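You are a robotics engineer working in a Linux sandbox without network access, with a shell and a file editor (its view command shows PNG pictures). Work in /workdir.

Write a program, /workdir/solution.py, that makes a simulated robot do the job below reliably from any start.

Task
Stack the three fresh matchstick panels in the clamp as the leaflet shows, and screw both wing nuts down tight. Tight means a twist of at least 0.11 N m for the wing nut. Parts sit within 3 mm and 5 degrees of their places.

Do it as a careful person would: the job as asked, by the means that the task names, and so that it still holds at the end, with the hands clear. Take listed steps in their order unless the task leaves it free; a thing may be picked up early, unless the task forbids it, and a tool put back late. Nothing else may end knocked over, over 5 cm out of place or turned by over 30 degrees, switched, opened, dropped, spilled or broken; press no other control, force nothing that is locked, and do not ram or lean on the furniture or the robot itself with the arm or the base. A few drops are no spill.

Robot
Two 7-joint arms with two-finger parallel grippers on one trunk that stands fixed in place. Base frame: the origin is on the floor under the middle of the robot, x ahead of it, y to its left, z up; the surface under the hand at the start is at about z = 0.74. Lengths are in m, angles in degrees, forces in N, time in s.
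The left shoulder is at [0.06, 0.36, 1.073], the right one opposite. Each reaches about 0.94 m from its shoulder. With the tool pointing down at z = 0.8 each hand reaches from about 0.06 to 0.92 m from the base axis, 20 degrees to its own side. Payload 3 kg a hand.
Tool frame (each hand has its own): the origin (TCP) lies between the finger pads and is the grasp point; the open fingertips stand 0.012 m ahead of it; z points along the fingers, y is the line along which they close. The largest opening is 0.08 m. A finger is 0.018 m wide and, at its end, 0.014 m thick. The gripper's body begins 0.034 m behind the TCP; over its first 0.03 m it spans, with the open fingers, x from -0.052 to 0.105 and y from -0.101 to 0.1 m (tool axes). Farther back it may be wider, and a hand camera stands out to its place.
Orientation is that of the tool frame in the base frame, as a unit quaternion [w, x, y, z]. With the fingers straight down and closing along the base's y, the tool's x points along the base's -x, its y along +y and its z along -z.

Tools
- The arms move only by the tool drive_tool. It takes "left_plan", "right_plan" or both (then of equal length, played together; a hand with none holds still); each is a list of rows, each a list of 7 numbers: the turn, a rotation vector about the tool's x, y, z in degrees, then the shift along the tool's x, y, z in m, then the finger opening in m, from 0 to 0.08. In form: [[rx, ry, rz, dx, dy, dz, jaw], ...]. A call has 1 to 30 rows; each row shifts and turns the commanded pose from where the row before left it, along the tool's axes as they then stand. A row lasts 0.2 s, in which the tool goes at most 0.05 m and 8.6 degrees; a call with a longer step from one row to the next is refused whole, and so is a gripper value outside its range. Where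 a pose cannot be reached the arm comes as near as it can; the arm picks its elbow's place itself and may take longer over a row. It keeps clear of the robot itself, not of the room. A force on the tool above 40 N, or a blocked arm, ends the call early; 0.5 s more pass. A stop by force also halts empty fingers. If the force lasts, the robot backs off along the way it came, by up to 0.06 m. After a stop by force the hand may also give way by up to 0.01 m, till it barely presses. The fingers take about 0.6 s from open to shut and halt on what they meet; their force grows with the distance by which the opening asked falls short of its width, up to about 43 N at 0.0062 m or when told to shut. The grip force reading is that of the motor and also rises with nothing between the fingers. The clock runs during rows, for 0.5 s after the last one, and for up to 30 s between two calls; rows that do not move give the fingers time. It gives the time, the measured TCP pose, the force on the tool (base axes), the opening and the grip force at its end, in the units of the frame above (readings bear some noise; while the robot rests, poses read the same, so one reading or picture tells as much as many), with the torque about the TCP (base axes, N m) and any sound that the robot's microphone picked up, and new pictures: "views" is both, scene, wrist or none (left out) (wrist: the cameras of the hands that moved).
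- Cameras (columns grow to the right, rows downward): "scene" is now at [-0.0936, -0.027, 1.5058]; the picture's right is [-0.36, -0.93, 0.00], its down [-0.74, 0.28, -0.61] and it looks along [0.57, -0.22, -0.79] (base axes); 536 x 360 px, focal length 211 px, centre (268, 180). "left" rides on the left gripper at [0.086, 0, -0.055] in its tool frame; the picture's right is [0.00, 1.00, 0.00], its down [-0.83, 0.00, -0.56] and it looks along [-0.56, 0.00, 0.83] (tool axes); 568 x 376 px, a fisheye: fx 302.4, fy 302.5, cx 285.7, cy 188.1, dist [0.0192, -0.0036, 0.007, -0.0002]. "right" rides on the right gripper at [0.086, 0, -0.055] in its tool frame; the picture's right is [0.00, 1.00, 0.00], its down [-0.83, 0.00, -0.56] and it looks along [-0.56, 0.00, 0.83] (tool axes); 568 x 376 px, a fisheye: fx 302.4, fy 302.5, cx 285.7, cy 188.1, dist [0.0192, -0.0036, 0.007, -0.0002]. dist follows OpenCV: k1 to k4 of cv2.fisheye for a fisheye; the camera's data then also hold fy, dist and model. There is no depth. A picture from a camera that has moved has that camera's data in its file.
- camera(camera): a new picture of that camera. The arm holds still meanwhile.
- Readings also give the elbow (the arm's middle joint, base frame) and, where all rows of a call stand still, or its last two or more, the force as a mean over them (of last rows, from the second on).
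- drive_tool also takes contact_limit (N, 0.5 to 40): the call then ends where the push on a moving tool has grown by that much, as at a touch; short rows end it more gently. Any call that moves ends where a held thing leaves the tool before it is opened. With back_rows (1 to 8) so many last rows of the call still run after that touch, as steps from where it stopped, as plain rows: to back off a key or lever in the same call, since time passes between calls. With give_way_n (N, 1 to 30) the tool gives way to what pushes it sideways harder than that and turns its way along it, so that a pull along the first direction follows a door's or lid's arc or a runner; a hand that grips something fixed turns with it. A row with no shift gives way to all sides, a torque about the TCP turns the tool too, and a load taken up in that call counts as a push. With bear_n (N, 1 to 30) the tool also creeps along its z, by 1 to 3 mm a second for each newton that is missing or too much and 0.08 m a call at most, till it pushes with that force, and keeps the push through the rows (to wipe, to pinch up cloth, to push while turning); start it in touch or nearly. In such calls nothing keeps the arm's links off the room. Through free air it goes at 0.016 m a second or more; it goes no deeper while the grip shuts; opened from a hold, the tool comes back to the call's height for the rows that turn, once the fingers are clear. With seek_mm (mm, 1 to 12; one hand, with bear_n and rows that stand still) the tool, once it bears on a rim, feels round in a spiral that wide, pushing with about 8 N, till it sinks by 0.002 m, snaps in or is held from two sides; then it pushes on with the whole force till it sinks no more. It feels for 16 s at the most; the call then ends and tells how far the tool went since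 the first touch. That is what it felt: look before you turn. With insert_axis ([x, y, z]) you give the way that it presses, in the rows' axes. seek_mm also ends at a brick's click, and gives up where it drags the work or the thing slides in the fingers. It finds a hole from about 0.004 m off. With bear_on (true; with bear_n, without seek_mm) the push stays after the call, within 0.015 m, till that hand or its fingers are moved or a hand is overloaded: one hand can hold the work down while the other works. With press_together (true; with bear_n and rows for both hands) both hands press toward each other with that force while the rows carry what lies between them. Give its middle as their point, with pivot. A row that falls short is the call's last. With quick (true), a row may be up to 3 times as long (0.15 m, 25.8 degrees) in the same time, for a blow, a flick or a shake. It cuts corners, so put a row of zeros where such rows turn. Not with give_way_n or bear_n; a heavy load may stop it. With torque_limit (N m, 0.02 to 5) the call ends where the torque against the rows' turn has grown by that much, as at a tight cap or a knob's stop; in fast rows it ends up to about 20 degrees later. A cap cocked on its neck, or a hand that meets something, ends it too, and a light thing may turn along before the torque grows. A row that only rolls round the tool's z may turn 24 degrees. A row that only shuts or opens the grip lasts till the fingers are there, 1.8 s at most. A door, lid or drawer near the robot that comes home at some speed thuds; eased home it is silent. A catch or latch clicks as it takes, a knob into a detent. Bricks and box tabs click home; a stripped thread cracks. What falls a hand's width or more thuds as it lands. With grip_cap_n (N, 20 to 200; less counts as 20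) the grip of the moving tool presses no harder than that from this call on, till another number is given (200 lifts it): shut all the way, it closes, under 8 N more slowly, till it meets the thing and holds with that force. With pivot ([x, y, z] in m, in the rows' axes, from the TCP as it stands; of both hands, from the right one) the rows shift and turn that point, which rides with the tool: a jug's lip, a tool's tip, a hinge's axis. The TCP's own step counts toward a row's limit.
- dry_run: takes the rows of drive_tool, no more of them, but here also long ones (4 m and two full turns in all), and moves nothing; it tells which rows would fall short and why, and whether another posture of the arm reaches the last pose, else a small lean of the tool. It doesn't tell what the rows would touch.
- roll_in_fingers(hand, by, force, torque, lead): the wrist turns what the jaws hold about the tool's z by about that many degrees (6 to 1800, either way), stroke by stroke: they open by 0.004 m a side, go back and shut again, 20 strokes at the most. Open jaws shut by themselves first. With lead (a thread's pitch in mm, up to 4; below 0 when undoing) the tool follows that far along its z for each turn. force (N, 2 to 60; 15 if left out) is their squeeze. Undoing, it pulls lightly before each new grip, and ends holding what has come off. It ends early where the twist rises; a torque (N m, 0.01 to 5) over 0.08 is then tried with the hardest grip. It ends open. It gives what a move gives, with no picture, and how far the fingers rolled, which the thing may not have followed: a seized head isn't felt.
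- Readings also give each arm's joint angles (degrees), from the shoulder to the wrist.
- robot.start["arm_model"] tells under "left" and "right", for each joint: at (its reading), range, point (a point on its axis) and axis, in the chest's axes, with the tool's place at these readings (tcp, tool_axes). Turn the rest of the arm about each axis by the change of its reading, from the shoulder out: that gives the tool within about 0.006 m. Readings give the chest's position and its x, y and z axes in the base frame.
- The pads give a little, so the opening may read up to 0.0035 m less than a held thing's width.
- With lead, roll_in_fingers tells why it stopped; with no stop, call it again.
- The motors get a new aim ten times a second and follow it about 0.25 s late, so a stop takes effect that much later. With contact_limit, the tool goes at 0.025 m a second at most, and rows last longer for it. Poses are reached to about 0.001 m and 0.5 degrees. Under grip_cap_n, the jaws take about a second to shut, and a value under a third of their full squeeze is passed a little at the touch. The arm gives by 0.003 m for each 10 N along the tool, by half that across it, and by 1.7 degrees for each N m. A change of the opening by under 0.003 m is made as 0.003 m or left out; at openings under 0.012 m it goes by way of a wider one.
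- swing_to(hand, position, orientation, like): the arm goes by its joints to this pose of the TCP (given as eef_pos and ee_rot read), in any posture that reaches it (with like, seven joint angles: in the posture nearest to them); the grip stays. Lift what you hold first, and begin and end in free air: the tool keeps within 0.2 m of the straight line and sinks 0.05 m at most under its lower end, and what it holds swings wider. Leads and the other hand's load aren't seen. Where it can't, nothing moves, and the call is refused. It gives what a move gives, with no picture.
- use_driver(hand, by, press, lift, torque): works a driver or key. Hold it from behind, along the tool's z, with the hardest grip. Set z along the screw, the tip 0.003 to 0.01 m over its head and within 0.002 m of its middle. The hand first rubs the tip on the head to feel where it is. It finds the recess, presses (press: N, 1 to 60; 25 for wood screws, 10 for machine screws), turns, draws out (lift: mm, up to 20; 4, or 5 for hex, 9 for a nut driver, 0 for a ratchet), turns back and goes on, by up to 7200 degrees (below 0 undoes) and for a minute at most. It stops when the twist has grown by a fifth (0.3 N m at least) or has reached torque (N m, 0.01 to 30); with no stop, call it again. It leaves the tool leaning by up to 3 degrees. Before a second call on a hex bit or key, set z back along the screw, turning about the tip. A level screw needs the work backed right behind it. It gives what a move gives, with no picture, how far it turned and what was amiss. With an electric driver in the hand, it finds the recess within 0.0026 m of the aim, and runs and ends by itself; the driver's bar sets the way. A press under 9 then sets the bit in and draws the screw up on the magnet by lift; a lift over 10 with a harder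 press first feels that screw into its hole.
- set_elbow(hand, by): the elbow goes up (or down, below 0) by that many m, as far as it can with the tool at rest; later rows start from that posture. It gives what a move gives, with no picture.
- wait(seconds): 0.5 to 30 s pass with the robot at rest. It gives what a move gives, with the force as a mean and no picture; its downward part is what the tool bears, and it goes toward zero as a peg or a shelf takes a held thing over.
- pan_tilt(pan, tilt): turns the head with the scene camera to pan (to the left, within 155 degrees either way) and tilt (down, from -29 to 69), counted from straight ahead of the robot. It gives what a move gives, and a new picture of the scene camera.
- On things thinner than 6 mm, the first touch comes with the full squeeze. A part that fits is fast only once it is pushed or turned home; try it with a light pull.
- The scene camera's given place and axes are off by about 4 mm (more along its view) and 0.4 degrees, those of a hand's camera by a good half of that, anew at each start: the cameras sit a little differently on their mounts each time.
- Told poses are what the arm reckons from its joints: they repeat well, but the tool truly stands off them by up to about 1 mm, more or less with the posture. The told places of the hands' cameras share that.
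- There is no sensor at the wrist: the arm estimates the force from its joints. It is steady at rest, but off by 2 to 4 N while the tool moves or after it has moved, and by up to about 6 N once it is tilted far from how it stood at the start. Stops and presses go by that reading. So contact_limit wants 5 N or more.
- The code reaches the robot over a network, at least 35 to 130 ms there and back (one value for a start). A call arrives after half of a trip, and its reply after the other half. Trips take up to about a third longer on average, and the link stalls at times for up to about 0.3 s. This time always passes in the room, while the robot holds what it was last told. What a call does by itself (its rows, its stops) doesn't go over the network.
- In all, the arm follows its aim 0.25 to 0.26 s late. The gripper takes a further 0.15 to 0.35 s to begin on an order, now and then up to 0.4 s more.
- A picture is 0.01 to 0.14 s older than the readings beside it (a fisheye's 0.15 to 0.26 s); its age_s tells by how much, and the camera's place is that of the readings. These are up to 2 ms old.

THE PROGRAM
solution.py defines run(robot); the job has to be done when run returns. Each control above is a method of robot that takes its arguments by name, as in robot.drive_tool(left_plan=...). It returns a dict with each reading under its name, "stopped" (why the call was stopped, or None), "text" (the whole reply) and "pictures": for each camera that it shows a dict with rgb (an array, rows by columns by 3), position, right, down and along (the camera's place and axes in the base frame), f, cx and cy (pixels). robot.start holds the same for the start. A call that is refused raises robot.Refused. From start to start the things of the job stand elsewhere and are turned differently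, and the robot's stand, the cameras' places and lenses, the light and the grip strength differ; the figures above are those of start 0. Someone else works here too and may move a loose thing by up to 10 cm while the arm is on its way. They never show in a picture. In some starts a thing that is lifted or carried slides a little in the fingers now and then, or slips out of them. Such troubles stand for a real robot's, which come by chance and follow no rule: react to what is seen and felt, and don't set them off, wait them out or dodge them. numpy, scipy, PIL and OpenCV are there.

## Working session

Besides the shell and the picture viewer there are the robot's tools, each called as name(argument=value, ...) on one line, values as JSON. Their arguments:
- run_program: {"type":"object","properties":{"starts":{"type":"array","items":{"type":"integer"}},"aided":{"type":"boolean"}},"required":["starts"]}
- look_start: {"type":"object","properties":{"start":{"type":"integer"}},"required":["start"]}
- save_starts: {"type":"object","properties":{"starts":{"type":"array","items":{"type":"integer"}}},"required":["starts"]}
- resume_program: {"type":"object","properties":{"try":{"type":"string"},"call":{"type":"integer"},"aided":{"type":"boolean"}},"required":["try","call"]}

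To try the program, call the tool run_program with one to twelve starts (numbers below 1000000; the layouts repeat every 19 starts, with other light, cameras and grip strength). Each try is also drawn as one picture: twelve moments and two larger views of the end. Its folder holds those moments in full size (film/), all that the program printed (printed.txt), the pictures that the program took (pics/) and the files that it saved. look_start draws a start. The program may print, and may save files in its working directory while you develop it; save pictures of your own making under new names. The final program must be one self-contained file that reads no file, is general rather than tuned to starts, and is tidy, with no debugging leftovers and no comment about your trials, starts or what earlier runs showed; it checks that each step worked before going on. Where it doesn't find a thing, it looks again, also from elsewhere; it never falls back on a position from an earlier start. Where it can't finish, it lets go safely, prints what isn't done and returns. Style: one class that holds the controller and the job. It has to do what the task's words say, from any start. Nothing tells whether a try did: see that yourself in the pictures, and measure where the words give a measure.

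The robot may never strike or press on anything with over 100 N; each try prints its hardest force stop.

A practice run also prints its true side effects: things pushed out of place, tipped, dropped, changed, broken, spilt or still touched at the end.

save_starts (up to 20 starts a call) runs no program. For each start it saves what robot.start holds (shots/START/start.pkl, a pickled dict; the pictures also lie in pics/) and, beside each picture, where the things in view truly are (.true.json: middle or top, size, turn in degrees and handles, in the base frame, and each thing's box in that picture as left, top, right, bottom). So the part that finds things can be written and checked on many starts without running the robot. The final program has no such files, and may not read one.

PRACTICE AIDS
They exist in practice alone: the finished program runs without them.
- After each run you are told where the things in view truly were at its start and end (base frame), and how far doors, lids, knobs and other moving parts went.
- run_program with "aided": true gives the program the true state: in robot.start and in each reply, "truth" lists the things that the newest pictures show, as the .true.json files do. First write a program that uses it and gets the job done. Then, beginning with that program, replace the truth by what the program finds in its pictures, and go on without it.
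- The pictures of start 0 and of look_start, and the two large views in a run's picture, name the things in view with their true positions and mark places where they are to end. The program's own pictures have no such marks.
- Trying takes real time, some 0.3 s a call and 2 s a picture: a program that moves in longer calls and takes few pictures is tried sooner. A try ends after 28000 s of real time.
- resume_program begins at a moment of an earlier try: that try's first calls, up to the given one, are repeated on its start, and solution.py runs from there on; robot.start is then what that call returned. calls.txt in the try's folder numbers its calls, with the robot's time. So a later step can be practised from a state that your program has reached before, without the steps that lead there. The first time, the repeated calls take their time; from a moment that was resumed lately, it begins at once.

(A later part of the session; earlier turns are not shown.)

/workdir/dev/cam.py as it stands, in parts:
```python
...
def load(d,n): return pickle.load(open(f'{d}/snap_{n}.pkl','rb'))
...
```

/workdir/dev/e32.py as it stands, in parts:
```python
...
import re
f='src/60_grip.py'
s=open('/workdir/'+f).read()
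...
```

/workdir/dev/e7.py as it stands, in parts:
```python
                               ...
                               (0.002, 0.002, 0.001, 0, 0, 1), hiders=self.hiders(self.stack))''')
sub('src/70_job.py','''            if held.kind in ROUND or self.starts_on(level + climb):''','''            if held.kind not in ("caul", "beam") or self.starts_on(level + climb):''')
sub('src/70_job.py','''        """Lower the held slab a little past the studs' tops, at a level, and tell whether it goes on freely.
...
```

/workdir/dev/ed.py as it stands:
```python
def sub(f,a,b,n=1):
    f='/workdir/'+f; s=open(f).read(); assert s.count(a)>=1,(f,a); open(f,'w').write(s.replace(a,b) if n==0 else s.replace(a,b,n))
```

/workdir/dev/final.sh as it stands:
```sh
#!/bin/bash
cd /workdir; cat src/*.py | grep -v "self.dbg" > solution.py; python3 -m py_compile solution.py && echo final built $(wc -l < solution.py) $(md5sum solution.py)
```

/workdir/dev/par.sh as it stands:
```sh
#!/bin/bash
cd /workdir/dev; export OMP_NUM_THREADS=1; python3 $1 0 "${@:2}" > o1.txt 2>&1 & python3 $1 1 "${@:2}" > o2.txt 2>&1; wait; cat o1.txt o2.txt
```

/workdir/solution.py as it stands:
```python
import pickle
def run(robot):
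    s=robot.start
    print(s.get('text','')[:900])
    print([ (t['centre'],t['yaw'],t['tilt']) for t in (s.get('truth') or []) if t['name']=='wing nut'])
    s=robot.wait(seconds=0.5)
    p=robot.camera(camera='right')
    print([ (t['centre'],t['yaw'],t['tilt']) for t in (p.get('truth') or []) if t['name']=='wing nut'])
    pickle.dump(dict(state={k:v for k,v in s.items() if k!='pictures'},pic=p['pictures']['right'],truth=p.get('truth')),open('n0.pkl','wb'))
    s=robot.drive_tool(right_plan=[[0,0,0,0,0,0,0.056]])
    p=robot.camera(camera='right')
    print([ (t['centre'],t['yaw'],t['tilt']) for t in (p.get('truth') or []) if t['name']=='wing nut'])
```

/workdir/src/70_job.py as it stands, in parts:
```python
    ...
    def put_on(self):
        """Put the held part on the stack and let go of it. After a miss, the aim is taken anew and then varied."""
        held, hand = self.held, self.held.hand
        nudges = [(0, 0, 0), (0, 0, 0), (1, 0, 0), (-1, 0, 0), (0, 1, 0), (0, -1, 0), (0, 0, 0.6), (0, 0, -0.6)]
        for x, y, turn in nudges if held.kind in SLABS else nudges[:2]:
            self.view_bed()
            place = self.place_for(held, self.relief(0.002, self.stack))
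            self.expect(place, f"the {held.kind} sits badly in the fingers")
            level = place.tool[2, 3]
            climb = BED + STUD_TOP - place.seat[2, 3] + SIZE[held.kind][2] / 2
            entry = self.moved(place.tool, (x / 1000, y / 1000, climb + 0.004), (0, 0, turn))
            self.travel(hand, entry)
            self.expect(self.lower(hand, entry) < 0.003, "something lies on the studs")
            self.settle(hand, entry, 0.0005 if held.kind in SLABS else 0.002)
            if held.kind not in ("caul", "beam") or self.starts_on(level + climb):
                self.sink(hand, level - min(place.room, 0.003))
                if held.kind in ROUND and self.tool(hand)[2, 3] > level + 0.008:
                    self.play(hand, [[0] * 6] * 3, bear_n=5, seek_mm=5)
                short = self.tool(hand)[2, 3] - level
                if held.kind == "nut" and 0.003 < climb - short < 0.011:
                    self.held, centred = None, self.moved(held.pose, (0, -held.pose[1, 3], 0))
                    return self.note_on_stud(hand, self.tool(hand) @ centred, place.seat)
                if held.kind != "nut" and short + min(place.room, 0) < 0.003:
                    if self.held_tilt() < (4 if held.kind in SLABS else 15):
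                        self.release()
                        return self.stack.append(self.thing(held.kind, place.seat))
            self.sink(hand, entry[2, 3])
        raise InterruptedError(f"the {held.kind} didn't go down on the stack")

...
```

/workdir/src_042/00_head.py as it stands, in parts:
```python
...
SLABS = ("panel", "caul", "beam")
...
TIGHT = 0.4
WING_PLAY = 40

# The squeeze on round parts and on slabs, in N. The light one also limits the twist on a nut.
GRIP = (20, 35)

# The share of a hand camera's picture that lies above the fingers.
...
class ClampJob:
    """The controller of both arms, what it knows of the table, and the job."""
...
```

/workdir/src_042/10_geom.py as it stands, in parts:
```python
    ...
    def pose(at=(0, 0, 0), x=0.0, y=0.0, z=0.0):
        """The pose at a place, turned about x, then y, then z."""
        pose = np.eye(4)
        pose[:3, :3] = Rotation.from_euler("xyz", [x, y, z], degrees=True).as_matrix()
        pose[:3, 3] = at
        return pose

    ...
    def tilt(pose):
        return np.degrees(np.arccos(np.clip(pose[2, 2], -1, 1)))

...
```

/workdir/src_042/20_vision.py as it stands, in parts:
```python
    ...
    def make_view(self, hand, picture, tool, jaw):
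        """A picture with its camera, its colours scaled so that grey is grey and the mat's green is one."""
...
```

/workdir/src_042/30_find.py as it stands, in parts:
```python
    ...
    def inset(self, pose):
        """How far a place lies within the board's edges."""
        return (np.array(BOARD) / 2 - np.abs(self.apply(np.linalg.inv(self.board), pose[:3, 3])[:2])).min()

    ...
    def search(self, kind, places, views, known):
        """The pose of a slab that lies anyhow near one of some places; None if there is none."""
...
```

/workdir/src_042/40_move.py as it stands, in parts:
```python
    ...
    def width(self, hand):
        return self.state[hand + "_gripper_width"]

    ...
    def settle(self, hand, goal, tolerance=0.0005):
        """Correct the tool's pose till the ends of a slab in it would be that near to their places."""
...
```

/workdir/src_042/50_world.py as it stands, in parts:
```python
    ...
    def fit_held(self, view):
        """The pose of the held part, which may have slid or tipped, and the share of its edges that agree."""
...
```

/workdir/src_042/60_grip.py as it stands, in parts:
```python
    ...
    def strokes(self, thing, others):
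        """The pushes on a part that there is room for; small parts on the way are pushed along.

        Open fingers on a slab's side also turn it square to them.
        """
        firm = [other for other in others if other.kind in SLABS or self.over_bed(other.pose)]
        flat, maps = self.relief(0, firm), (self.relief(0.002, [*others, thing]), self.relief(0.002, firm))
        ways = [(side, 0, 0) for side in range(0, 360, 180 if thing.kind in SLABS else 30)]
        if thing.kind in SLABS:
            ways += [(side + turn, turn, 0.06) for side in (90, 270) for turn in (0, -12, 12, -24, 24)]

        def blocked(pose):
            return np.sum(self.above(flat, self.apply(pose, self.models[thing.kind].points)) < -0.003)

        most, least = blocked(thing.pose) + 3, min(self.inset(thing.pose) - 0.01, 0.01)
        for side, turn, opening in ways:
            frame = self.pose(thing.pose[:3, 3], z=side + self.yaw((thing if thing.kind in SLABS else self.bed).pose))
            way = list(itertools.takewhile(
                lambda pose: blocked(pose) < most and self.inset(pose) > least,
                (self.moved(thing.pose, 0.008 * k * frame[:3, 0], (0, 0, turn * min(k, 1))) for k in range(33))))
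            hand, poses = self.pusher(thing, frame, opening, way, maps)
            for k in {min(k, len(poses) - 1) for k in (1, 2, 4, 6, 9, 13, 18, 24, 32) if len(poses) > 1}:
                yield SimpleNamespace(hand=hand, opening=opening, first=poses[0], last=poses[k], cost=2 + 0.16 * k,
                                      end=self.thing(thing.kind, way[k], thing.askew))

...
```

resume_program(try="042_start51003", call=735, aided=true)

```text
start 51003: the program ran to its end; ended at 1383 s after 4 calls; force stops 0; side effects: none; picture: runs/044_start51003/film.png
truly, at the start (base frame, m): fresh panel middle [0.664, 0.165, 0.766], turned -90.0 degrees; caul middle [0.584, -0.31, 0.767], turned -90.0 degrees; fresh panel middle [0.574, 0.165, 0.766], turned -90.0 degrees; caul middle [0.494, -0.31, 0.767], turned -90.0 degrees; fresh panel middle [0.484, 0.165, 0.766], turned -90.0 degrees; clamp beam middle [0.674, -0.31, 0.761], turned -90.0 degrees; collar middle [0.404, 0.206, 0.745], turned -158.0 degrees; collar middle [0.678, 0.016, 0.757], turned 33.0 degrees; wing nut middle [0.683, -0.039, 0.762], turned -155.0 degrees; wing nut middle [0.499, -0.028, 0.762], turned 161.0 degrees; clamp bed middle [0.589, -0.07, 0.803], turned -90.0 degrees; clamp kit board middle [0.574, -0.07, 0.751], turned -90.0 degrees; clamp kit leaflet middle [0.867, -0.008, 0.873], turned -85.0 degrees
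truly, at the end (base frame, m): fresh panel middle [0.589, -0.069, 0.809], turned -90.0 degrees; caul middle [0.589, -0.07, 0.8], turned -90.0 degrees; fresh panel middle [0.589, -0.07, 0.791], turned -90.0 degrees; caul middle [0.589, -0.07, 0.782], turned -90.0 degrees; fresh panel middle [0.588, -0.07, 0.774], turned -90.0 degrees; clamp beam middle [0.588, -0.069, 0.821], turned -90.0 degrees; collar middle [0.589, -0.141, 0.836], turned 120.0 degrees; collar middle [0.588, 0.002, 0.836], turned 79.0 degrees; wing nut middle [0.589, 0.002, 0.852], turned 6.0 degrees; wing nut middle [0.555, -0.245, 0.76], turned -132.0 degrees; clamp bed middle [0.589, -0.07, 0.803], turned -90.0 degrees; clamp kit board middle [0.574, -0.07, 0.751], turned -90.0 degrees; clamp kit leaflet middle [0.867, -0.008, 0.873], turned -85.0 degrees
clock: 1380.6
left_eef_pos: [0.3801, 0.5802, 1.06]
left_ee_rot: [-0.001, 0.09, 0.996, -0.001]
left_wrist_force: [-1.1, 1.5, 0.0]
left_mean force: [-0.93, 1.39, 0.05]
left_torque: [-0.17, -0.03, -0.15]
left_gripper_width: 0.0329
left_finger_force: 0.1
left_joint angles: [-30.9, -27.3, -3.4, 147.9, -1.8, 59.6, -43.4]
left_elbow: [-0.004, 0.327, 1.392]
right_eef_pos: [0.5897, -0.1429, 0.8666]
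right_ee_rot: [-0.002, 0.98, -0.199, 0.001]
right_wrist_force: [0.5, 2.4, 0.3]
right_mean force: [0.21, 2.11, 5.86]
right_torque: [-0.13, 0.17, -0.01]
right_gripper_width: 0.0171
right_finger_force: 16.7
right_joint angles: [8.4, 22.1, 13.7, 122.7, -8.7, 35.8, -128.8]
right_elbow: [0.2479, -0.3117, 1.3361]
right joints allow a turn about the tool's z of: [290.0, -110.0]
the right tool went since the first touch: [-0.0018, -0.0005, -0.0007]
chest position: [0.0001, 0.0001, 1.0731]
chest axes: [[1.0, 0.0
[([0.589, 0.002, 0.852], 6.0, 0), ([0.592, -0.144, 0.86], -25.0, 20)]
[([0.589, 0.002, 0.852], 6.0, 0), ([0.592, -0.144, 0.86], -25.0, 20)]
[([0.589, 0.002, 0.852], 6.0, 0), ([0.555, -0.245, 0.761], -132.0, 89)]
```

```bash
cd /workdir && cp final_042.py.txt solution.py && cat > dev/t70.py <<'EOF'
import pickle,sys,numpy as np,cv2
src=''.join(open('/workdir/src/'+f).read() for f in sorted(__import__('os').listdir('/workdir/src')) if f.endswith('.py'))
exec(src)
np.set_printoptions(suppress=True,precision=1)
d=pickle.load(open('/workdir/runs/044_start51003/n0.pkl','rb'))
j=ClampJob(SimpleNamespace(start=d['state']))
tool=j.tool('right'); v=j.make_view('right',d['pic'],tool,j.width('right'))
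for dx in (0,0.002,-0.002):
    j.held=SimpleNamespace(kind='nut',hand='right',pose=j.pose((dx,0,0.005))@DOWN,width=0.018)
    p,s=j.fit_held(v); print(p[:3,3]*1e3,'tilt %.1f share %.2f'%(j.tilt(p),s))
cv2.imwrite('/tmp/a.png',cv2.resize(d['pic']['rgb'][190:376,185:385,::-1],None,fx=3,fy=3,interpolation=cv2.INTER_CUBIC))
EOF
OMP_NUM_THREADS=1 python3 dev/t70.py
python3 - <<'EOF'
import glob,re
# tool height before and after each seek, and at plain entries of a nut
for f in sorted(glob.glob('/workdir/runs/0[34][0-9]_*/log.txt')):
    L=open(f).read().split('\n'); out=[]
    for i,l in enumerate(L):
        if 'seek_mm' in l:
            prev=[x for x in L[max(i-3,0):i] if 'contact_limit' in x]
            z=lambda s:float(re.search(r'\} \[[^,]+, [^,]+, ([0-9.]+)\]',s).group(1))*1e3
            w=float(re.search(r' w ([0-9.]+)',l).group(1))
            if prev and w<0.02: out.append('%.1f'%(z(prev[-1])-z(l)))
    if out: print(f.split('/')[-2][:3],' '.join(out),end='; ')
EOF
```

```text
[ 589.1 -141.8  861.8] tilt 13.5 share 0.40
[ 593.1 -143.8  857.1] tilt 20.1 share 0.48
[ 589.8 -142.1  861.7] tilt 23.0 share 0.41
031 6.7; 031 6.3; 031 6.0; 031 23.4; 032 24.5; 032 23.1 5.4; 032 5.3 6.5; 032 6.5; 032 6.4; 037 5.3; 039 5.4 6.6; 039 6.8; 039 5.6; 039 5.8; 039 7.0; 041 5.5; 041 25.3 7.1 6.4; 041 5.7 6.7; 041 5.7; 041 7.8; 041 6.2; 043 6.2 5.8; 
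```

View /tmp/a.png

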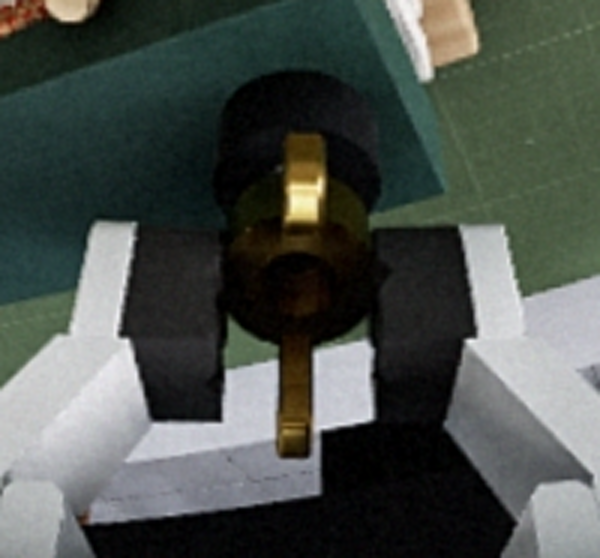

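```bash
cd /workdir && python3 - <<'EOF'
import glob,re,numpy as np
A=[];B=[]
for f in sorted(glob.glob('/workdir/runs/0[34][0-9]_*/log.txt')):
    L=open(f).read().split('\n')
    z=lambda s:float(re.search(r'\} \[[^,]+, [^,]+, ([0-9.]+)\]',s).group(1))*1e3
    for i,l in enumerate(L):
        m=re.search(r'sink short ([0-9.]+) at ([0-9.]+)',l)
        if m and any('== tightening' in x for x in L[i:i+4]):
            s,Z=map(float,m.groups()); level=Z-s+3
            if 'seek_mm' in L[i+1]: B.append(12.5-(z(L[i+1])-level))
            else: A.append(12.5-(Z-level))
print(len(A),np.round(np.sort(A),1)); print(len(B),np.round(np.sort(B),1))
EOF
```

```text
27 [5.2 5.6 5.7 5.7 5.9 6.1 6.2 6.3 6.4 6.4 6.4 6.4 6.5 6.5 6.5 6.5 6.5 6.6
 6.6 6.7 6.8 6.8 6.8 6.9 6.9 7.2 7.2]
17 [6.  6.  6.2 6.2 6.3 6.3 6.6 7.  7.2 7.2 7.3 7.4 7.5 7.8 8.1 8.4 9.3]
```

```bash
cd /workdir && cat > /tmp/e.py <<'EOF'
import sys; sys.path.insert(0,'/workdir/dev')
from ed import sub
sub('src/70_job.py','self.settle(hand, entry, 0.0005 if held.kind in SLABS else 0.002)','self.settle(hand, entry)')
sub('src/70_job.py','0.003 < climb - short < 0.011','NUT_ENTRY[0] < climb - short < NUT_ENTRY[1]')
sub('src/00_head.py','''WING_PLAY = 40
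''','''WING_PLAY = 40

# How far a nut slips on to its stud before the thread stops it. One that goes less far has tipped on the stud's top.
NUT_ENTRY = (0.0045, 0.011)
''')
sub('src/60_grip.py','''                yield SimpleNamespace(hand=hand, opening=opening, first=poses[0], last=poses[k], cost=2 + 0.16 * k,
''','''                cost = 2 + 0.16 * k + 4 * (abs(self.inset(way[k])) < 0.03)
                yield SimpleNamespace(hand=hand, opening=opening, first=poses[0], last=poses[k], cost=cost,
''')
sub('src/60_grip.py','''        Open fingers on a slab's side also turn it square to them.
''','''        Open fingers on a slab's side also turn it square to them. Ending near the board's edge costs more.
''')
EOF
python3 /tmp/e.py && dev/final.sh && awk 'length>120' solution.py | wc -l; grep -n -B3 -A3 "min(cost for cost" solution.py
```

```text
final built 1591 40a7d24617a5343a7d23fd30deacba1f solution.py
0
1230-        for stroke in self.strokes(thing, others):
1231-            rate([stroke])
1232-        for _, (first,) in sorted(plans, key=lambda plan: plan[0]):
1233:            if not thing.askew and min(cost for cost, _ in plans) > 14 + self.setbacks and len(plans) < 600:
1234-                for second in self.strokes(first.end, others):
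1235-                    rate([first, second])
1236-        return [strokes for _, strokes in sorted(plans, key=lambda plan: plan[0])]
```

run_program(starts=[62011,62012,62013,62014,62015,62016,62017,62018,62019,62020])

```text
start 62011: the program ran to its end; ended at 1192 s after 675 calls; force stops 0; side effects: none; picture: runs/045_start62011/film.png
truly, at the start (base frame, m): fresh panel middle [0.564, 0.115, 0.766], turned -90.0 degrees; caul middle [0.484, -0.36, 0.767], turned -90.0 degrees; fresh panel middle [0.474, 0.115, 0.766], turned -90.0 degrees; caul middle [0.394, -0.36, 0.767], turned -90.0 degrees; fresh panel middle [0.384, 0.115, 0.766], turned -90.0 degrees; clamp beam middle [0.629, -0.416, 0.76], turned -8.0 degrees; collar middle [0.312, 0.157, 0.745], turned -47.0 degrees; collar middle [0.609, -0.11, 0.757], turned 136.0 degrees; wing nut middle [0.588, -0.181, 0.762], turned -3.0 degrees; wing nut middle [0.61, -0.053, 0.762], turned 130.0 degrees; clamp kit leaflet middle [0.782, -0.121, 0.873], turned -100.0 degrees; clamp bed middle [0.489, -0.12, 0.803], turned -90.0 degrees; clamp kit board middle [0.474, -0.12, 0.751], turned -90.0 degrees
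truly, at the end (base frame, m): fresh panel middle [0.489, -0.122, 0.79], turned -90.0 degrees; caul middle [0.489, -0.121, 0.781], turned -90.0 degrees; fresh panel middle [0.489, -0.121, 0.773], turned -90.0 degrees; caul middle [0.489, -0.121, 0.799], turned -90.0 degrees; fresh panel middle [0.488, -0.122, 0.807], turned -90.0 degrees; clamp beam middle [0.489, -0.121, 0.82], turned 90.0 degrees; collar middle [0.489, -0.049, 0.835], turned -147.0 degrees; collar middle [0.488, -0.192, 0.835], turned -166.0 degrees; wing nut middle [0.489, -0.192, 0.851], turned -66.0 degrees; wing nut middle [0.489, -0.048, 0.851], turned -120.0 degrees; burnisher middle [0.389, -0.682, 0.779], turned -90.0 degrees; rubbing cork middle [0.319, -0.682, 0.771], turned -90.0 degrees; stain bottle middle [0.464, -0.682, 0.778], turned -90.0 degrees; wax brush middle [0.469, -0.762, 0.785], turned -90.0 degrees; oil bottle middle [0.397, -0.762, 0.775], turned -90.0 degrees; wax tin middle [0.319, -0.762, 0.76], turned -90.0 degrees
Setback: the collar didn't go down on the stack.
The stack is clamped, with 1.01 and 0.95 N m on the wing nuts.

start 62012: the program ran to its end; ended at 971 s after 567 calls; force stops 0; side effects: none; picture: runs/045_start62012/film.png
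truly, at the start (base frame, m): fresh panel middle [0.664, 0.115, 0.766], turned -90.0 degrees; caul middle [0.584, -0.36, 0.767], turned -90.0 degrees; fresh panel middle [0.574, 0.115, 0.766], turned -90.0 degrees; caul middle [0.494, -0.36, 0.767], turned -90.0 degrees; fresh panel middle [0.484, 0.115, 0.766], turned -90.0 degrees; clamp beam middle [0.708, -0.446, 0.761], turned -60.0 degrees; collar middle [0.402, -0.181, 0.745], turned -23.0 degrees; collar middle [0.476, -0.205, 0.757], turned 101.0 degrees; wing nut middle [0.431, -0.314, 0.762], turned -32.0 degrees; wing nut middle [0.672, -0.03, 0.762], turned -105.0 degrees; clamp bed middle [0.589, -0.12, 0.803], turned -90.0 degrees; clamp kit board middle [0.574, -0.12, 0.751], turned -90.0 degrees; clamp kit leaflet middle [0.861, -0.088, 0.873], turned -86.0 degrees
truly, at the end (base frame, m): fresh panel middle [0.59, -0.12, 0.773], turned -91.0 degrees; caul middle [0.59, -0.12, 0.799], turned -90.0 degrees; fresh panel middle [0.589, -0.118, 0.79], turned -90.0 degrees; caul middle [0.59, -0.12, 0.782], turned -90.0 degrees; fresh panel middle [0.59, -0.119, 0.808], turned -90.0 degrees; clamp beam middle [0.59, -0.12, 0.82], turned -90.0 degrees; collar middle [0.59, -0.048, 0.835], turned 52.0 degrees; collar middle [0.589, -0.192, 0.835], turned 85.0 degrees; wing nut middle [0.589, -0.048, 0.851], turned 173.0 degrees; wing nut middle [0.589, -0.192, 0.851], turned 22.0 degrees; rubbing cork middle [0.419, -0.682, 0.771], turned -90.0 degrees; burnisher middle [0.489, -0.682, 0.779], turned -90.0 degrees; wax tin middle [0.419, -0.762, 0.76], turned -90.0 degrees; stain bottle middle [0.564, -0.682, 0.778], turned -90.0 degrees; oil bottle middle [0.497, -0.762, 0.775], turned -90.0 degrees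; wax brush middle [0.569, -0.762, 0.785], turned -90.0 degrees
The stack is clamped, with 0.82 and 0.78 N m on the wing nuts.

start 62013: the program ran to its end; ended at 1184 s after 660 calls; force stops 0; side effects: none; picture: runs/045_start62013/film.png
truly, at the start (base frame, m): fresh panel middle [0.664, 0.165, 0.766], turned -90.0 degrees; caul middle [0.584, -0.31, 0.767], turned -90.0 degrees; fresh panel middle [0.574, 0.165, 0.766], turned -90.0 degrees; caul middle [0.494, -0.31, 0.767], turned -90.0 degrees; fresh panel middle [0.484, 0.165, 0.766], turned -90.0 degrees; clamp beam middle [0.674, -0.31, 0.761], turned -90.0 degrees; collar middle [0.45, -0.026, 0.757], turned -153.0 degrees; collar middle [0.696, -0.104, 0.757], turned 104.0 degrees; wing nut middle [0.438, -0.278, 0.762], turned 80.0 degrees; wing nut middle [0.454, 0.04, 0.762], turned -4.0 degrees; clamp bed middle [0.589, -0.07, 0.803], turned -90.0 degrees; clamp kit board middle [0.574, -0.07, 0.751], turned -90.0 degrees
truly, at the end (base frame, m): fresh panel middle [0.589, -0.071, 0.773], turned -90.0 degrees; caul middle [0.59, -0.071, 0.799], turned -90.0 degrees; fresh panel middle [0.59, -0.07, 0.79], turned -90.0 degrees; caul middle [0.589, -0.069, 0.782], turned -90.0 degrees; fresh panel middle [0.589, -0.07, 0.808], turned -90.0 degrees; clamp beam middle [0.589, -0.07, 0.82], turned -90.0 degrees; collar middle [0.588, -0.142, 0.835], turned -146.0 degrees; collar middle [0.59, 0.001, 0.835], turned 35.0 degrees; wing nut middle [0.589, 0.002, 0.851], turned 170.0 degrees; wing nut middle [0.589, -0.142, 0.851], turned 25.0 degrees; rubbing cork middle [0.419, -0.632, 0.771], turned -90.0 degrees; burnisher middle [0.489, -0.632, 0.779], turned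 -90.0 degrees; wax tin middle [0.419, -0.712, 0.76], turned -90.0 degrees; oil bottle middle [0.497, -0.712, 0.775], turned -90.0 degrees; stain bottle middle [0.564, -0.632, 0.778], turned -90.0 degrees; wax brush middle [0.569, -0.712, 0.785], turned -90.0 degrees
The stack is clamped, with 0.93 and 0.79 N m on the wing nuts.

start 62014: the program ran to its end; ended at 1627 s after 967 calls; force stops 0; side effects: none; picture: runs/045_start62014/film.png
truly, at the start (base frame, m): fresh panel middle [0.564, 0.015, 0.766], turned -90.0 degrees; caul middle [0.484, -0.46, 0.767], turned -90.0 degrees; fresh panel middle [0.474, 0.015, 0.766], turned -90.0 degrees; caul middle [0.394, -0.46, 0.767], turned -90.0 degrees; fresh panel middle [0.384, 0.015, 0.766], turned -90.0 degrees; clamp beam middle [0.597, -0.463, 0.761], turned -105.0 degrees; collar middle [0.568, -0.324, 0.757], turned -18.0 degrees; collar middle [0.312, -0.325, 0.745], turned 168.0 degrees; wing nut middle [0.352, -0.211, 0.762], turned 38.0 degrees; wing nut middle [0.394, -0.121, 0.762], turned 59.0 degrees; clamp bed middle [0.489, -0.22, 0.803], turned -90.0 degrees; clamp kit board middle [0.474, -0.22, 0.751], turned -90.0 degrees; clamp kit leaflet middle [0.772, -0.237, 0.873], turned -94.0 degrees
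truly, at the end (base frame, m): fresh panel middle [0.49, -0.22, 0.773], turned -90.0 degrees; caul middle [0.489, -0.22, 0.782], turned -90.0 degrees; fresh panel middle [0.489, -0.219, 0.808], turned -90.0 degrees; caul middle [0.489, -0.22, 0.799], turned -90.0 degrees; fresh panel middle [0.489, -0.219, 0.79], turned -90.0 degrees; clamp beam middle [0.489, -0.22, 0.82], turned -90.0 degrees; collar middle [0.489, -0.148, 0.835], turned -69.0 degrees; collar middle [0.488, -0.292, 0.835], turned -113.0 degrees; wing nut middle [0.489, -0.148, 0.851], turned 161.0 degrees; wing nut middle [0.489, -0.292, 0.851], turned 121.0 degrees; burnisher middle [0.389, -0.782, 0.779], turned -90.0 degrees; rubbing cork middle [0.319, -0.782, 0.771], turned -90.0 degrees; stain bottle middle [0.464, -0.782, 0.778], turned -90.0 degrees; wax brush middle [0.469, -0.862, 0.785], turned -90.0 degrees; oil bottle middle [0.397, -0.862, 0.775], turned -90.0 degrees; wax tin middle [0.319, -0.862, 0.76], turned -90.0 degrees
Setback: the hand met something on its way to the collar.
Setback: the hand met something on its way to the collar.
Setback: the hand met something on its way to the collar.
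Setback: the hand met something on its way to the collar.
Setback: the nut slipped in the fingers.
The stack is clamped, with 0.82 and 0.72 N m on the wing nuts.

start 62015: the program ran to its end; ended at 1098 s after 659 calls; force stops 0; side effects: none; picture: runs/045_start62015/film.png
truly, at the start (base frame, m): fresh panel middle [0.564, 0.215, 0.766], turned -90.0 degrees; caul middle [0.484, -0.26, 0.767], turned -90.0 degrees; fresh panel middle [0.474, 0.215, 0.766], turned -90.0 degrees; caul middle [0.394, -0.26, 0.767], turned -90.0 degrees; fresh panel middle [0.384, 0.215, 0.766], turned -90.0 degrees; clamp beam middle [0.598, 0.002, 0.761], turned 80.0 degrees; collar middle [0.353, 0.022, 0.757], turned -42.0 degrees; collar middle [0.401, -0.055, 0.757], turned 90.0 degrees; wing nut middle [0.562, -0.227, 0.762], turned -111.0 degrees; wing nut middle [0.546, -0.327, 0.762], turned -131.0 degrees; clamp bed middle [0.489, -0.02, 0.803], turned -90.0 degrees; clamp kit board middle [0.474, -0.02, 0.751], turned -90.0 degrees; clamp kit leaflet middle [0.78, 0.011, 0.873], turned -85.0 degrees
truly, at the end (base frame, m): fresh panel middle [0.488, -0.021, 0.808], turned -90.0 degrees; caul middle [0.49, -0.02, 0.782], turned -90.0 degrees; fresh panel middle [0.489, -0.019, 0.791], turned -91.0 degrees; caul middle [0.49, -0.019, 0.8], turned -90.0 degrees; fresh panel middle [0.489, -0.02, 0.774], turned -90.0 degrees; clamp beam middle [0.489, -0.021, 0.821], turned -90.0 degrees; collar middle [0.489, -0.092, 0.836], turned -67.0 degrees; collar middle [0.489, 0.052, 0.836], turned 165.0 degrees; wing nut middle [0.489, -0.092, 0.852], turned -163.0 degrees; wing nut middle [0.489, 0.052, 0.852], turned -171.0 degrees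; burnisher middle [0.389, -0.582, 0.779], turned -90.0 degrees; rubbing cork middle [0.319, -0.582, 0.771], turned -90.0 degrees; wax brush middle [0.469, -0.662, 0.785], turned -90.0 degrees; stain bottle middle [0.464, -0.582, 0.778], turned -90.0 degrees; oil bottle middle [0.397, -0.662, 0.775], turned -90.0 degrees; wax tin middle [0.319, -0.662, 0.76], turned -90.0 degrees
Setback: the nut has moved.
The stack is clamped, with 0.46 and 0.50 N m on the wing nuts.

start 62016: the program ran to its end; ended at 1146 s after 627 calls; force stops 0; side effects: none; picture: runs/045_start62016/film.png
truly, at the start (base frame, m): fresh panel middle [0.614, 0.065, 0.766], turned -90.0 degrees; caul middle [0.534, -0.41, 0.767], turned -90.0 degrees; fresh panel middle [0.524, 0.065, 0.766], turned -90.0 degrees; caul middle [0.444, -0.41, 0.767], turned -90.0 degrees; fresh panel middle [0.434, 0.065, 0.766], turned -90.0 degrees; clamp beam middle [0.609, -0.5, 0.761], turned -89.0 degrees; collar middle [0.636, -0.229, 0.757], turned 120.0 degrees; collar middle [0.706, -0.312, 0.745], turned 169.0 degrees; wing nut middle [0.345, -0.172, 0.748], turned 90.0 degrees; wing nut middle [0.378, -0.234, 0.762], turned 47.0 degrees; clamp bed middle [0.539, -0.17, 0.803], turned -90.0 degrees; clamp kit board middle [0.524, -0.17, 0.751], turned -90.0 degrees; clamp kit leaflet middle [0.834, -0.187, 0.873], turned -84.0 degrees
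truly, at the end (base frame, m): fresh panel middle [0.539, -0.171, 0.808], turned -91.0 degrees; caul middle [0.54, -0.171, 0.782], turned 90.0 degrees; fresh panel middle [0.539, -0.17, 0.791], turned -90.0 degrees; caul middle [0.54, -0.17, 0.8], turned -90.0 degrees; fresh panel middle [0.539, -0.17, 0.774], turned -90.0 degrees; clamp beam middle [0.539, -0.17, 0.821], turned -91.0 degrees; collar middle [0.539, -0.098, 0.836], turned 59.0 degrees; collar middle [0.539, -0.242, 0.836], turned -142.0 degrees; wing nut middle [0.54, -0.098, 0.852], turned 143.0 degrees; wing nut middle [0.539, -0.242, 0.852], turned -26.0 degrees; rubbing cork middle [0.369, -0.732, 0.771], turned -90.0 degrees; burnisher middle [0.439, -0.732, 0.779], turned -90.0 degrees; stain bottle middle [0.514, -0.732, 0.778], turned -90.0 degrees; oil bottle middle [0.447, -0.812, 0.775], turned -90.0 degrees; wax tin middle [0.369, -0.812, 0.76], turned -90.0 degrees; wax brush middle [0.519, -0.812, 0.785], turned -90.0 degrees
The stack is clamped, with 0.72 and 0.56 N m on the wing nuts.

start 62017: the program ran to its end; ended at 1380 s after 756 calls; force stops 0; side effects: none; picture: runs/045_start62017/film.png
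truly, at the start (base frame, m): fresh panel middle [0.664, 0.115, 0.766], turned -90.0 degrees; caul middle [0.584, -0.36, 0.767], turned -90.0 degrees; fresh panel middle [0.574, 0.115, 0.766], turned -90.0 degrees; caul middle [0.494, -0.36, 0.767], turned -90.0 degrees; fresh panel middle [0.484, 0.115, 0.766], turned -90.0 degrees; clamp beam middle [0.726, -0.446, 0.761], turned -135.0 degrees; collar middle [0.509, -0.114, 0.757], turned 174.0 degrees; collar middle [0.717, -0.086, 0.757], turned -157.0 degrees; wing nut middle [0.394, -0.142, 0.748], turned -71.0 degrees; wing nut middle [0.675, -0.189, 0.762], turned 127.0 degrees; clamp bed middle [0.589, -0.12, 0.803], turned -90.0 degrees; clamp kit board middle [0.574, -0.12, 0.751], turned -90.0 degrees; clamp kit leaflet middle [0.88, -0.108, 0.873], turned -86.0 degrees
truly, at the end (base frame, m): fresh panel middle [0.589, -0.12, 0.773], turned -90.0 degrees; caul middle [0.589, -0.12, 0.799], turned -90.0 degrees; fresh panel middle [0.589, -0.118, 0.79], turned -90.0 degrees; caul middle [0.589, -0.12, 0.782], turned -90.0 degrees; fresh panel middle [0.589, -0.118, 0.808], turned -91.0 degrees; clamp beam middle [0.589, -0.12, 0.82], turned -90.0 degrees; collar middle [0.589, -0.048, 0.835], turned -113.0 degrees; collar middle [0.588, -0.191, 0.835], turned -128.0 degrees; wing nut middle [0.589, -0.192, 0.851], turned -28.0 degrees; wing nut middle [0.589, -0.048, 0.851], turned 166.0 degrees; rubbing cork middle [0.419, -0.682, 0.771], turned -90.0 degrees; burnisher middle [0.489, -0.682, 0.779], turned -90.0 degrees; wax tin middle [0.419, -0.762, 0.76], turned -90.0 degrees; stain bottle middle [0.564, -0.682, 0.778], turned -90.0 degrees; oil bottle middle [0.497, -0.762, 0.775], turned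 -90.0 degrees; wax brush middle [0.569, -0.762, 0.785], turned -90.0 degrees
Setback: the nut slipped in the fingers.
Setback: the beam has moved.
The stack is clamped, with 0.98 and 0.67 N m on the wing nuts.

start 62018: the program ran to its end; ended at 1280 s after 731 calls; force stops 0; side effects: none; picture: runs/045_start62018/film.png
truly, at the start (base frame, m): fresh panel middle [0.664, 0.165, 0.766], turned -90.0 degrees; caul middle [0.584, -0.31, 0.767], turned -90.0 degrees; fresh panel middle [0.574, 0.165, 0.766], turned -90.0 degrees; caul middle [0.494, -0.31, 0.767], turned -90.0 degrees; fresh panel middle [0.484, 0.165, 0.766], turned -90.0 degrees; clamp beam middle [0.66, -0.303, 0.761], turned -80.0 degrees; collar middle [0.645, 0.263, 0.757], turned -14.0 degrees; collar middle [0.687, 0.053, 0.757], turned -180.0 degrees; wing nut middle [0.439, 0.131, 0.762], turned -94.0 degrees; wing nut middle [0.675, -0.098, 0.762], turned -151.0 degrees; clamp bed middle [0.589, -0.07, 0.803], turned -90.0 degrees; clamp kit board middle [0.574, -0.07, 0.751], turned -90.0 degrees; clamp kit leaflet middle [0.874, -0.053, 0.873], turned -98.0 degrees
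truly, at the end (base frame, m): fresh panel middle [0.588, -0.07, 0.808], turned -90.0 degrees; caul middle [0.589, -0.07, 0.782], turned -90.0 degrees; fresh panel middle [0.589, -0.069, 0.773], turned -90.0 degrees; caul middle [0.589, -0.07, 0.799], turned -90.0 degrees; fresh panel middle [0.589, -0.069, 0.79], turned -91.0 degrees; clamp beam middle [0.589, -0.07, 0.82], turned -90.0 degrees; collar middle [0.588, -0.141, 0.835], turned -45.0 degrees; collar middle [0.59, 0.003, 0.835], turned -175.0 degrees; wing nut middle [0.589, -0.142, 0.851], turned 16.0 degrees; wing nut middle [0.589, 0.002, 0.851], turned -168.0 degrees; rubbing cork middle [0.419, -0.632, 0.771], turned -90.0 degrees; burnisher middle [0.489, -0.632, 0.779], turned -90.0 degrees; wax tin middle [0.419, -0.712, 0.76], turned -90.0 degrees; oil bottle middle [0.497, -0.712, 0.775], turned -90.0 degrees; stain bottle middle [0.564, -0.632, 0.778], turned -90.0 degrees; wax brush middle [0.569, -0.712, 0.785], turned -90.0 degrees
Setback: a nut has come off its stud.
The stack is clamped, with 0.86 and 0.46 N m on the wing nuts.

start 62019: the program ran to its end; ended at 1123 s after 652 calls; force stops 0; side effects: none; picture: runs/045_start62019/film.png
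truly, at the start (base frame, m): fresh panel middle [0.564, 0.065, 0.766], turned -90.0 degrees; caul middle [0.484, -0.41, 0.767], turned -90.0 degrees; fresh panel middle [0.474, 0.065, 0.766], turned -90.0 degrees; caul middle [0.394, -0.41, 0.767], turned -90.0 degrees; fresh panel middle [0.384, 0.065, 0.766], turned -90.0 degrees; clamp beam middle [0.609, -0.502, 0.761], turned -173.0 degrees; collar middle [0.399, -0.218, 0.757], turned -88.0 degrees; collar middle [0.586, -0.119, 0.757], turned -67.0 degrees; wing nut middle [0.438, -0.035, 0.762], turned 130.0 degrees; wing nut middle [0.595, -0.04, 0.762], turned -31.0 degrees; clamp bed middle [0.489, -0.17, 0.803], turned -90.0 degrees; clamp kit board middle [0.474, -0.17, 0.751], turned -90.0 degrees; clamp kit leaflet middle [0.759, -0.1, 0.873], turned -92.0 degrees
truly, at the end (base frame, m): fresh panel middle [0.489, -0.17, 0.808], turned -91.0 degrees; caul middle [0.49, -0.17, 0.8], turned -90.0 degrees; fresh panel middle [0.49, -0.17, 0.774], turned -90.0 degrees; caul middle [0.489, -0.169, 0.782], turned 90.0 degrees; fresh panel middle [0.49, -0.169, 0.791], turned -90.0 degrees; clamp beam middle [0.489, -0.169, 0.821], turned -91.0 degrees; collar middle [0.49, -0.098, 0.836], turned -54.0 degrees; collar middle [0.489, -0.241, 0.836], turned -33.0 degrees; wing nut middle [0.489, -0.098, 0.852], turned 50.0 degrees; wing nut middle [0.489, -0.242, 0.852], turned 147.0 degrees; burnisher middle [0.389, -0.732, 0.779], turned -90.0 degrees; rubbing cork middle [0.319, -0.732, 0.771], turned -90.0 degrees; stain bottle middle [0.464, -0.732, 0.778], turned -90.0 degrees; wax brush middle [0.469, -0.812, 0.785], turned -90.0 degrees; oil bottle middle [0.397, -0.812, 0.775], turned -90.0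 degrees; wax tin middle [0.319, -0.812, 0.76], turned -90.0 degrees
Setback: the caul slipped in the fingers.
The stack is clamped, with 0.42 and 0.51 N m on the wing nuts.

start 62020: the program ran to its end; ended at 928 s after 561 calls; force stops 0; side effects: none; picture: runs/045_start62020/film.png
truly, at the start (base frame, m): fresh panel middle [0.664, 0.015, 0.766], turned -90.0 degrees; caul middle [0.584, -0.46, 0.767], turned -90.0 degrees; fresh panel middle [0.574, 0.015, 0.766], turned -90.0 degrees; caul middle [0.494, -0.46, 0.767], turned -90.0 degrees; fresh panel middle [0.484, 0.015, 0.766], turned -90.0 degrees; clamp beam middle [0.685, -0.354, 0.761], turned -82.0 degrees; collar middle [0.428, -0.248, 0.757], turned -84.0 degrees; collar middle [0.484, -0.096, 0.757], turned -171.0 degrees; wing nut middle [0.692, -0.154, 0.762], turned -24.0 degrees; wing nut middle [0.439, -0.346, 0.762], turned -61.0 degrees; clamp bed middle [0.589, -0.22, 0.803], turned -90.0 degrees; clamp kit board middle [0.574, -0.22, 0.751], turned -90.0 degrees
truly, at the end (base frame, m): fresh panel middle [0.59, -0.22, 0.774], turned -90.0 degrees; caul middle [0.59, -0.22, 0.8], turned -90.0 degrees; fresh panel middle [0.589, -0.22, 0.808], turned -91.0 degrees; caul middle [0.589, -0.22, 0.782], turned -90.0 degrees; fresh panel middle [0.59, -0.22, 0.791], turned -90.0 degrees; clamp beam middle [0.59, -0.22, 0.821], turned -90.0 degrees; collar middle [0.588, -0.292, 0.836], turned -97.0 degrees; collar middle [0.59, -0.148, 0.836], turned 147.0 degrees; wing nut middle [0.59, -0.148, 0.852], turned 163.0 degrees; wing nut middle [0.589, -0.292, 0.852], turned 156.0 degrees; rubbing cork middle [0.419, -0.782, 0.771], turned -90.0 degrees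; burnisher middle [0.489, -0.782, 0.779], turned -90.0 degrees; stain bottle middle [0.564, -0.782, 0.778], turned -90.0 degrees; wax tin middle [0.419, -0.862, 0.76], turned -90.0 degrees; oil bottle middle [0.497, -0.862, 0.775], turned -90.0 degrees; wax brush middle [0.569, -0.862, 0.785], turned -90.0 degrees
The stack is clamped, with 0.50 and 0.46 N m on the wing nuts.
```

```bash
cd /workdir && cp solution.py final_045.py.txt && rm -rf src_045 && cp -r src src_045 && cat > dev/pl.py <<'EOF'
import sys,glob,json,os
d=sys.argv[1]; a,b=int(sys.argv[2]),int(sys.argv[3])
fs=sorted(glob.glob(d+'/pics/*.json'),key=lambda f:int(os.path.basename(f).split('_')[0]))
for f in fs:
    n=os.path.basename(f)[:-5]
    if 'true' in n or not a<=int(n.split('_')[0])<=b: continue
    p=json.load(open(f))['position']
    print('%s%s(%.0f %.0f %.0f)'%(n.split('_')[0],n.split('_')[1][0],*[1e3*x for x in p]),end=' ')
print()
EOF
python3 dev/pl.py runs/045_start62014 300 640
```

```text
305r(488 -328 916) 308r(488 -328 911) 311r(489 -328 879) 318r(572 -254 1029) 321r(572 -394 1030) 326r(612 -397 872) 333r(571 -298 960) 336r(406 -298 958) 346r(461 -230 898) 357r(222 -256 934) 364r(222 -288 934) 373r(224 -291 925) 390l(445 239 1131) 393l(644 239 1131) 400r(444 -59 1126) 403r(619 -72 1129) 406r(642 -360 1129) 409r(444 -359 1128) 412r(425 -88 1026) 415r(344 -202 1024) 418r(423 -350 1024) 422r(588 -326 1024) 425r(629 -188 1025) 433r(222 -262 934) 440r(222 -286 934) 450r(224 -290 925) 466l(354 118 1131) 469l(554 119 1130) 475r(353 -180 1130) 478r(554 -181 1129) 481r(553 -480 1128) 485r(354 -481 1130) 489r(426 -89 1024) 492r(343 -202 1023) 495r(423 -350 1024) 498r(588 -326 1024) 501r(630 -187 1024) 509r(222 -262 935) 516r(222 -285 935) 525r(224 -291 925) 541l(394 179 1130) 544l(594 180 1131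) 550r(392 -120 1130) 553r(594 -120 1128) 556r(594 -420 1128) 559r(393 -420 1130) 562r(427 -89 1023) 566r(343 -202 1022) 570r(422 -350 1024) 573r(588 -327 1023) 576r(630 -188 1023) 583r(221 -261 934) 591r(222 -283 934) 601r(224 -289 924) 616l(444 239 1131) 619l(644 239 1130) 626r(443 -60 1127) 629r(619 -72 1129) 632r(644 -360 1129) 635r(444 -360 1128) 638r(426 -89 1023) 
```

```bash
cd /workdir && python3 - <<'EOF'
import cv2, numpy as np
d='runs/045_start62014/pics/'
n=['357_right','364_right','373_right','601_right']
ims=[cv2.imread(d+k+'.png') for k in n]
for k,i in zip(n,ims): cv2.putText(i,k,(5,20),0,0.6,(0,255,255),2)
cv2.imwrite('/tmp/a.png',np.vstack([np.hstack(ims[:2]),np.hstack(ims[2:])]))
EOF
python3 dev/pl.py runs/045_start62014 640 720; sed -n 318,352p runs/045_start62014/calls.txt | awk '{printf "%s %s %s; ",$1,$2,substr($4,1,4)}'; echo; grep -A12 "putting on a collar" runs/041_start3019/notes.txt | head -14 | cut -c1-150
```

```text
641r(343 -204 1024) 644r(423 -350 1024) 647r(587 -326 1025) 650r(630 -188 1024) 658r(222 -262 935) 665r(222 -286 935) 677l(390 -341 862) 683l(406 -143 960) 686l(571 -143 961) 701l(506 -217 901) 708r(260 -281 952) 711r(261 -141 951) 716r(284 -264 871) 
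318 499.9 wait; 319 499.9 came; 320 501.5 driv; 321 502.4 set_; 322 503.3 set_; 323 504.1 set_; 324 504.9 set_; 325 506.0 wait; 326 506.0 came; 327 507.1 dry_; 328 509.2 driv; 329 510.2 driv; 330 511.2 set_; 331 512.0 set_; 332 512.9 set_; 333 513.7 set_; 334 514.7 wait; 335 514.8 came; 336 515.6 driv; 337 516.3 driv; 338 517.2 driv; 339 518.0 driv; 340 518.7 driv; 341 519.5 driv; 342 520.2 driv; 343 526.1 driv; 344 527.3 driv; 345 529.4 driv; 346 530.6 driv; 347 533.9 driv; 348 536.7 swin; 349 540.3 driv; 350 541.3 wait; 351 541.4 came; 352 543.8 driv; 
[257] == putting on a collar t 432.1 real 453
[272] examined r collar (312 -325 745) y-170.0 t0 err [-0.1  0.1  0.5] y22.0 truetilt 0 score 0.89
[279] grip l cost 6.0 w22 open44 pitch0 lean0 twist-70 z754.5
[294]  held [-2.4  0.5  0.3] [0 0 0] 0.61 e[-2.5  0.8  0.1] held [0.1 0.  0.1] [0 0 0] 0.61 e[-2.8  0.   0.5] bed [ 0.6 -1.   0. ] -0.06 0.77
[299] level True tilt 0.6 share 0.63 collar (490 -293 835) y-86.5 t1 err [ 0.5 -2.1 -0.2] y23.5 truetilt 1
[301] == putting on a collar t 495.4 real 503
[309] examined r collar (568 -324 758) y-0.7 t0 err [0.1 0.4 0.5] y17.3 truetilt 0 score 0.94
[310] grip r cost 1.5 w22 open44 pitch0 lean0 twist70 z766.5
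[323]  held [-0.2  0.1  0.3] [0 0 0] 0.95 e[-0.2 -0.3  0.6] held [-0.1  0.2  0.1] [ 0  0 -1] 0.94 e[-0.4  0.1  0. ] bed [-0.5  1.2  0. ] 0.08 0.78
[328] level True tilt 0.3 share 0.79 collar (490 -148 835) y-47.5 t0 err [-0.5  0.7 -0.3] y18.5 truetilt 0
[330] == putting on a nut t 543.8 real 544
[337] examined r nut (394 -121 762) y59.6 t0 err [-0.3  0.5  0.5] y0.6 truetilt 0 score 0.85
[338] grip r cost 1.0 w40 open62 pitch0 lean0 twist-111 z775.0
[352] put down nut (354 -119 762) y-60.0 t0 err [ 1.1 -0.4  0.5] y0.0 truetilt 0
```

View /tmp/a.png

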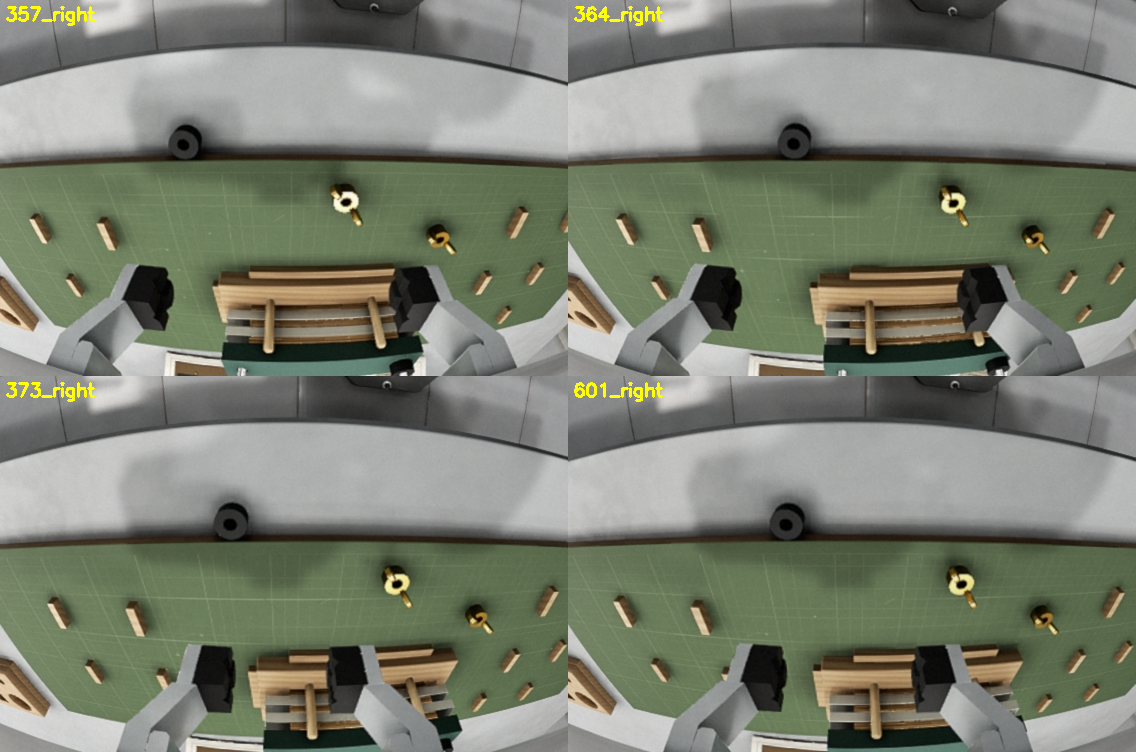

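```bash
cd /workdir && cat > solution.py <<'EOF'
import numpy as np
def show(s): print(s['right_eef_pos'],s['right_ee_rot'],s['right_joint angles'],s['right_elbow'],s['stopped'],[l for l in s['text'].split('\n') if not l.startswith(('left','right_','chest','clock','head'))])
def run(robot):
    s=robot.start; show(s)
    if 'arm_model' in s: print([j['range'] for j in s['arm_model']['right']['joints']] if isinstance(s['arm_model']['right'],dict) and 'joints' in s['arm_model']['right'] else str(s['arm_model']['right'])[:700])
    print(robot.dry_run(right_plan=[[0,0,0,0,-0.034,0,0.04]])['text'][:400])
    show(robot.drive_tool(right_plan=[[0,0,0,0,-0.017,0,0.04]]*2))
    show(robot.drive_tool(right_plan=[[0,0,0,0,0,0.02,0.04]]*3))
    show(robot.drive_tool(right_plan=[[0,0,0,0,-0.017,0,0.04]]*2))
EOF
```

```text
(no output)
```

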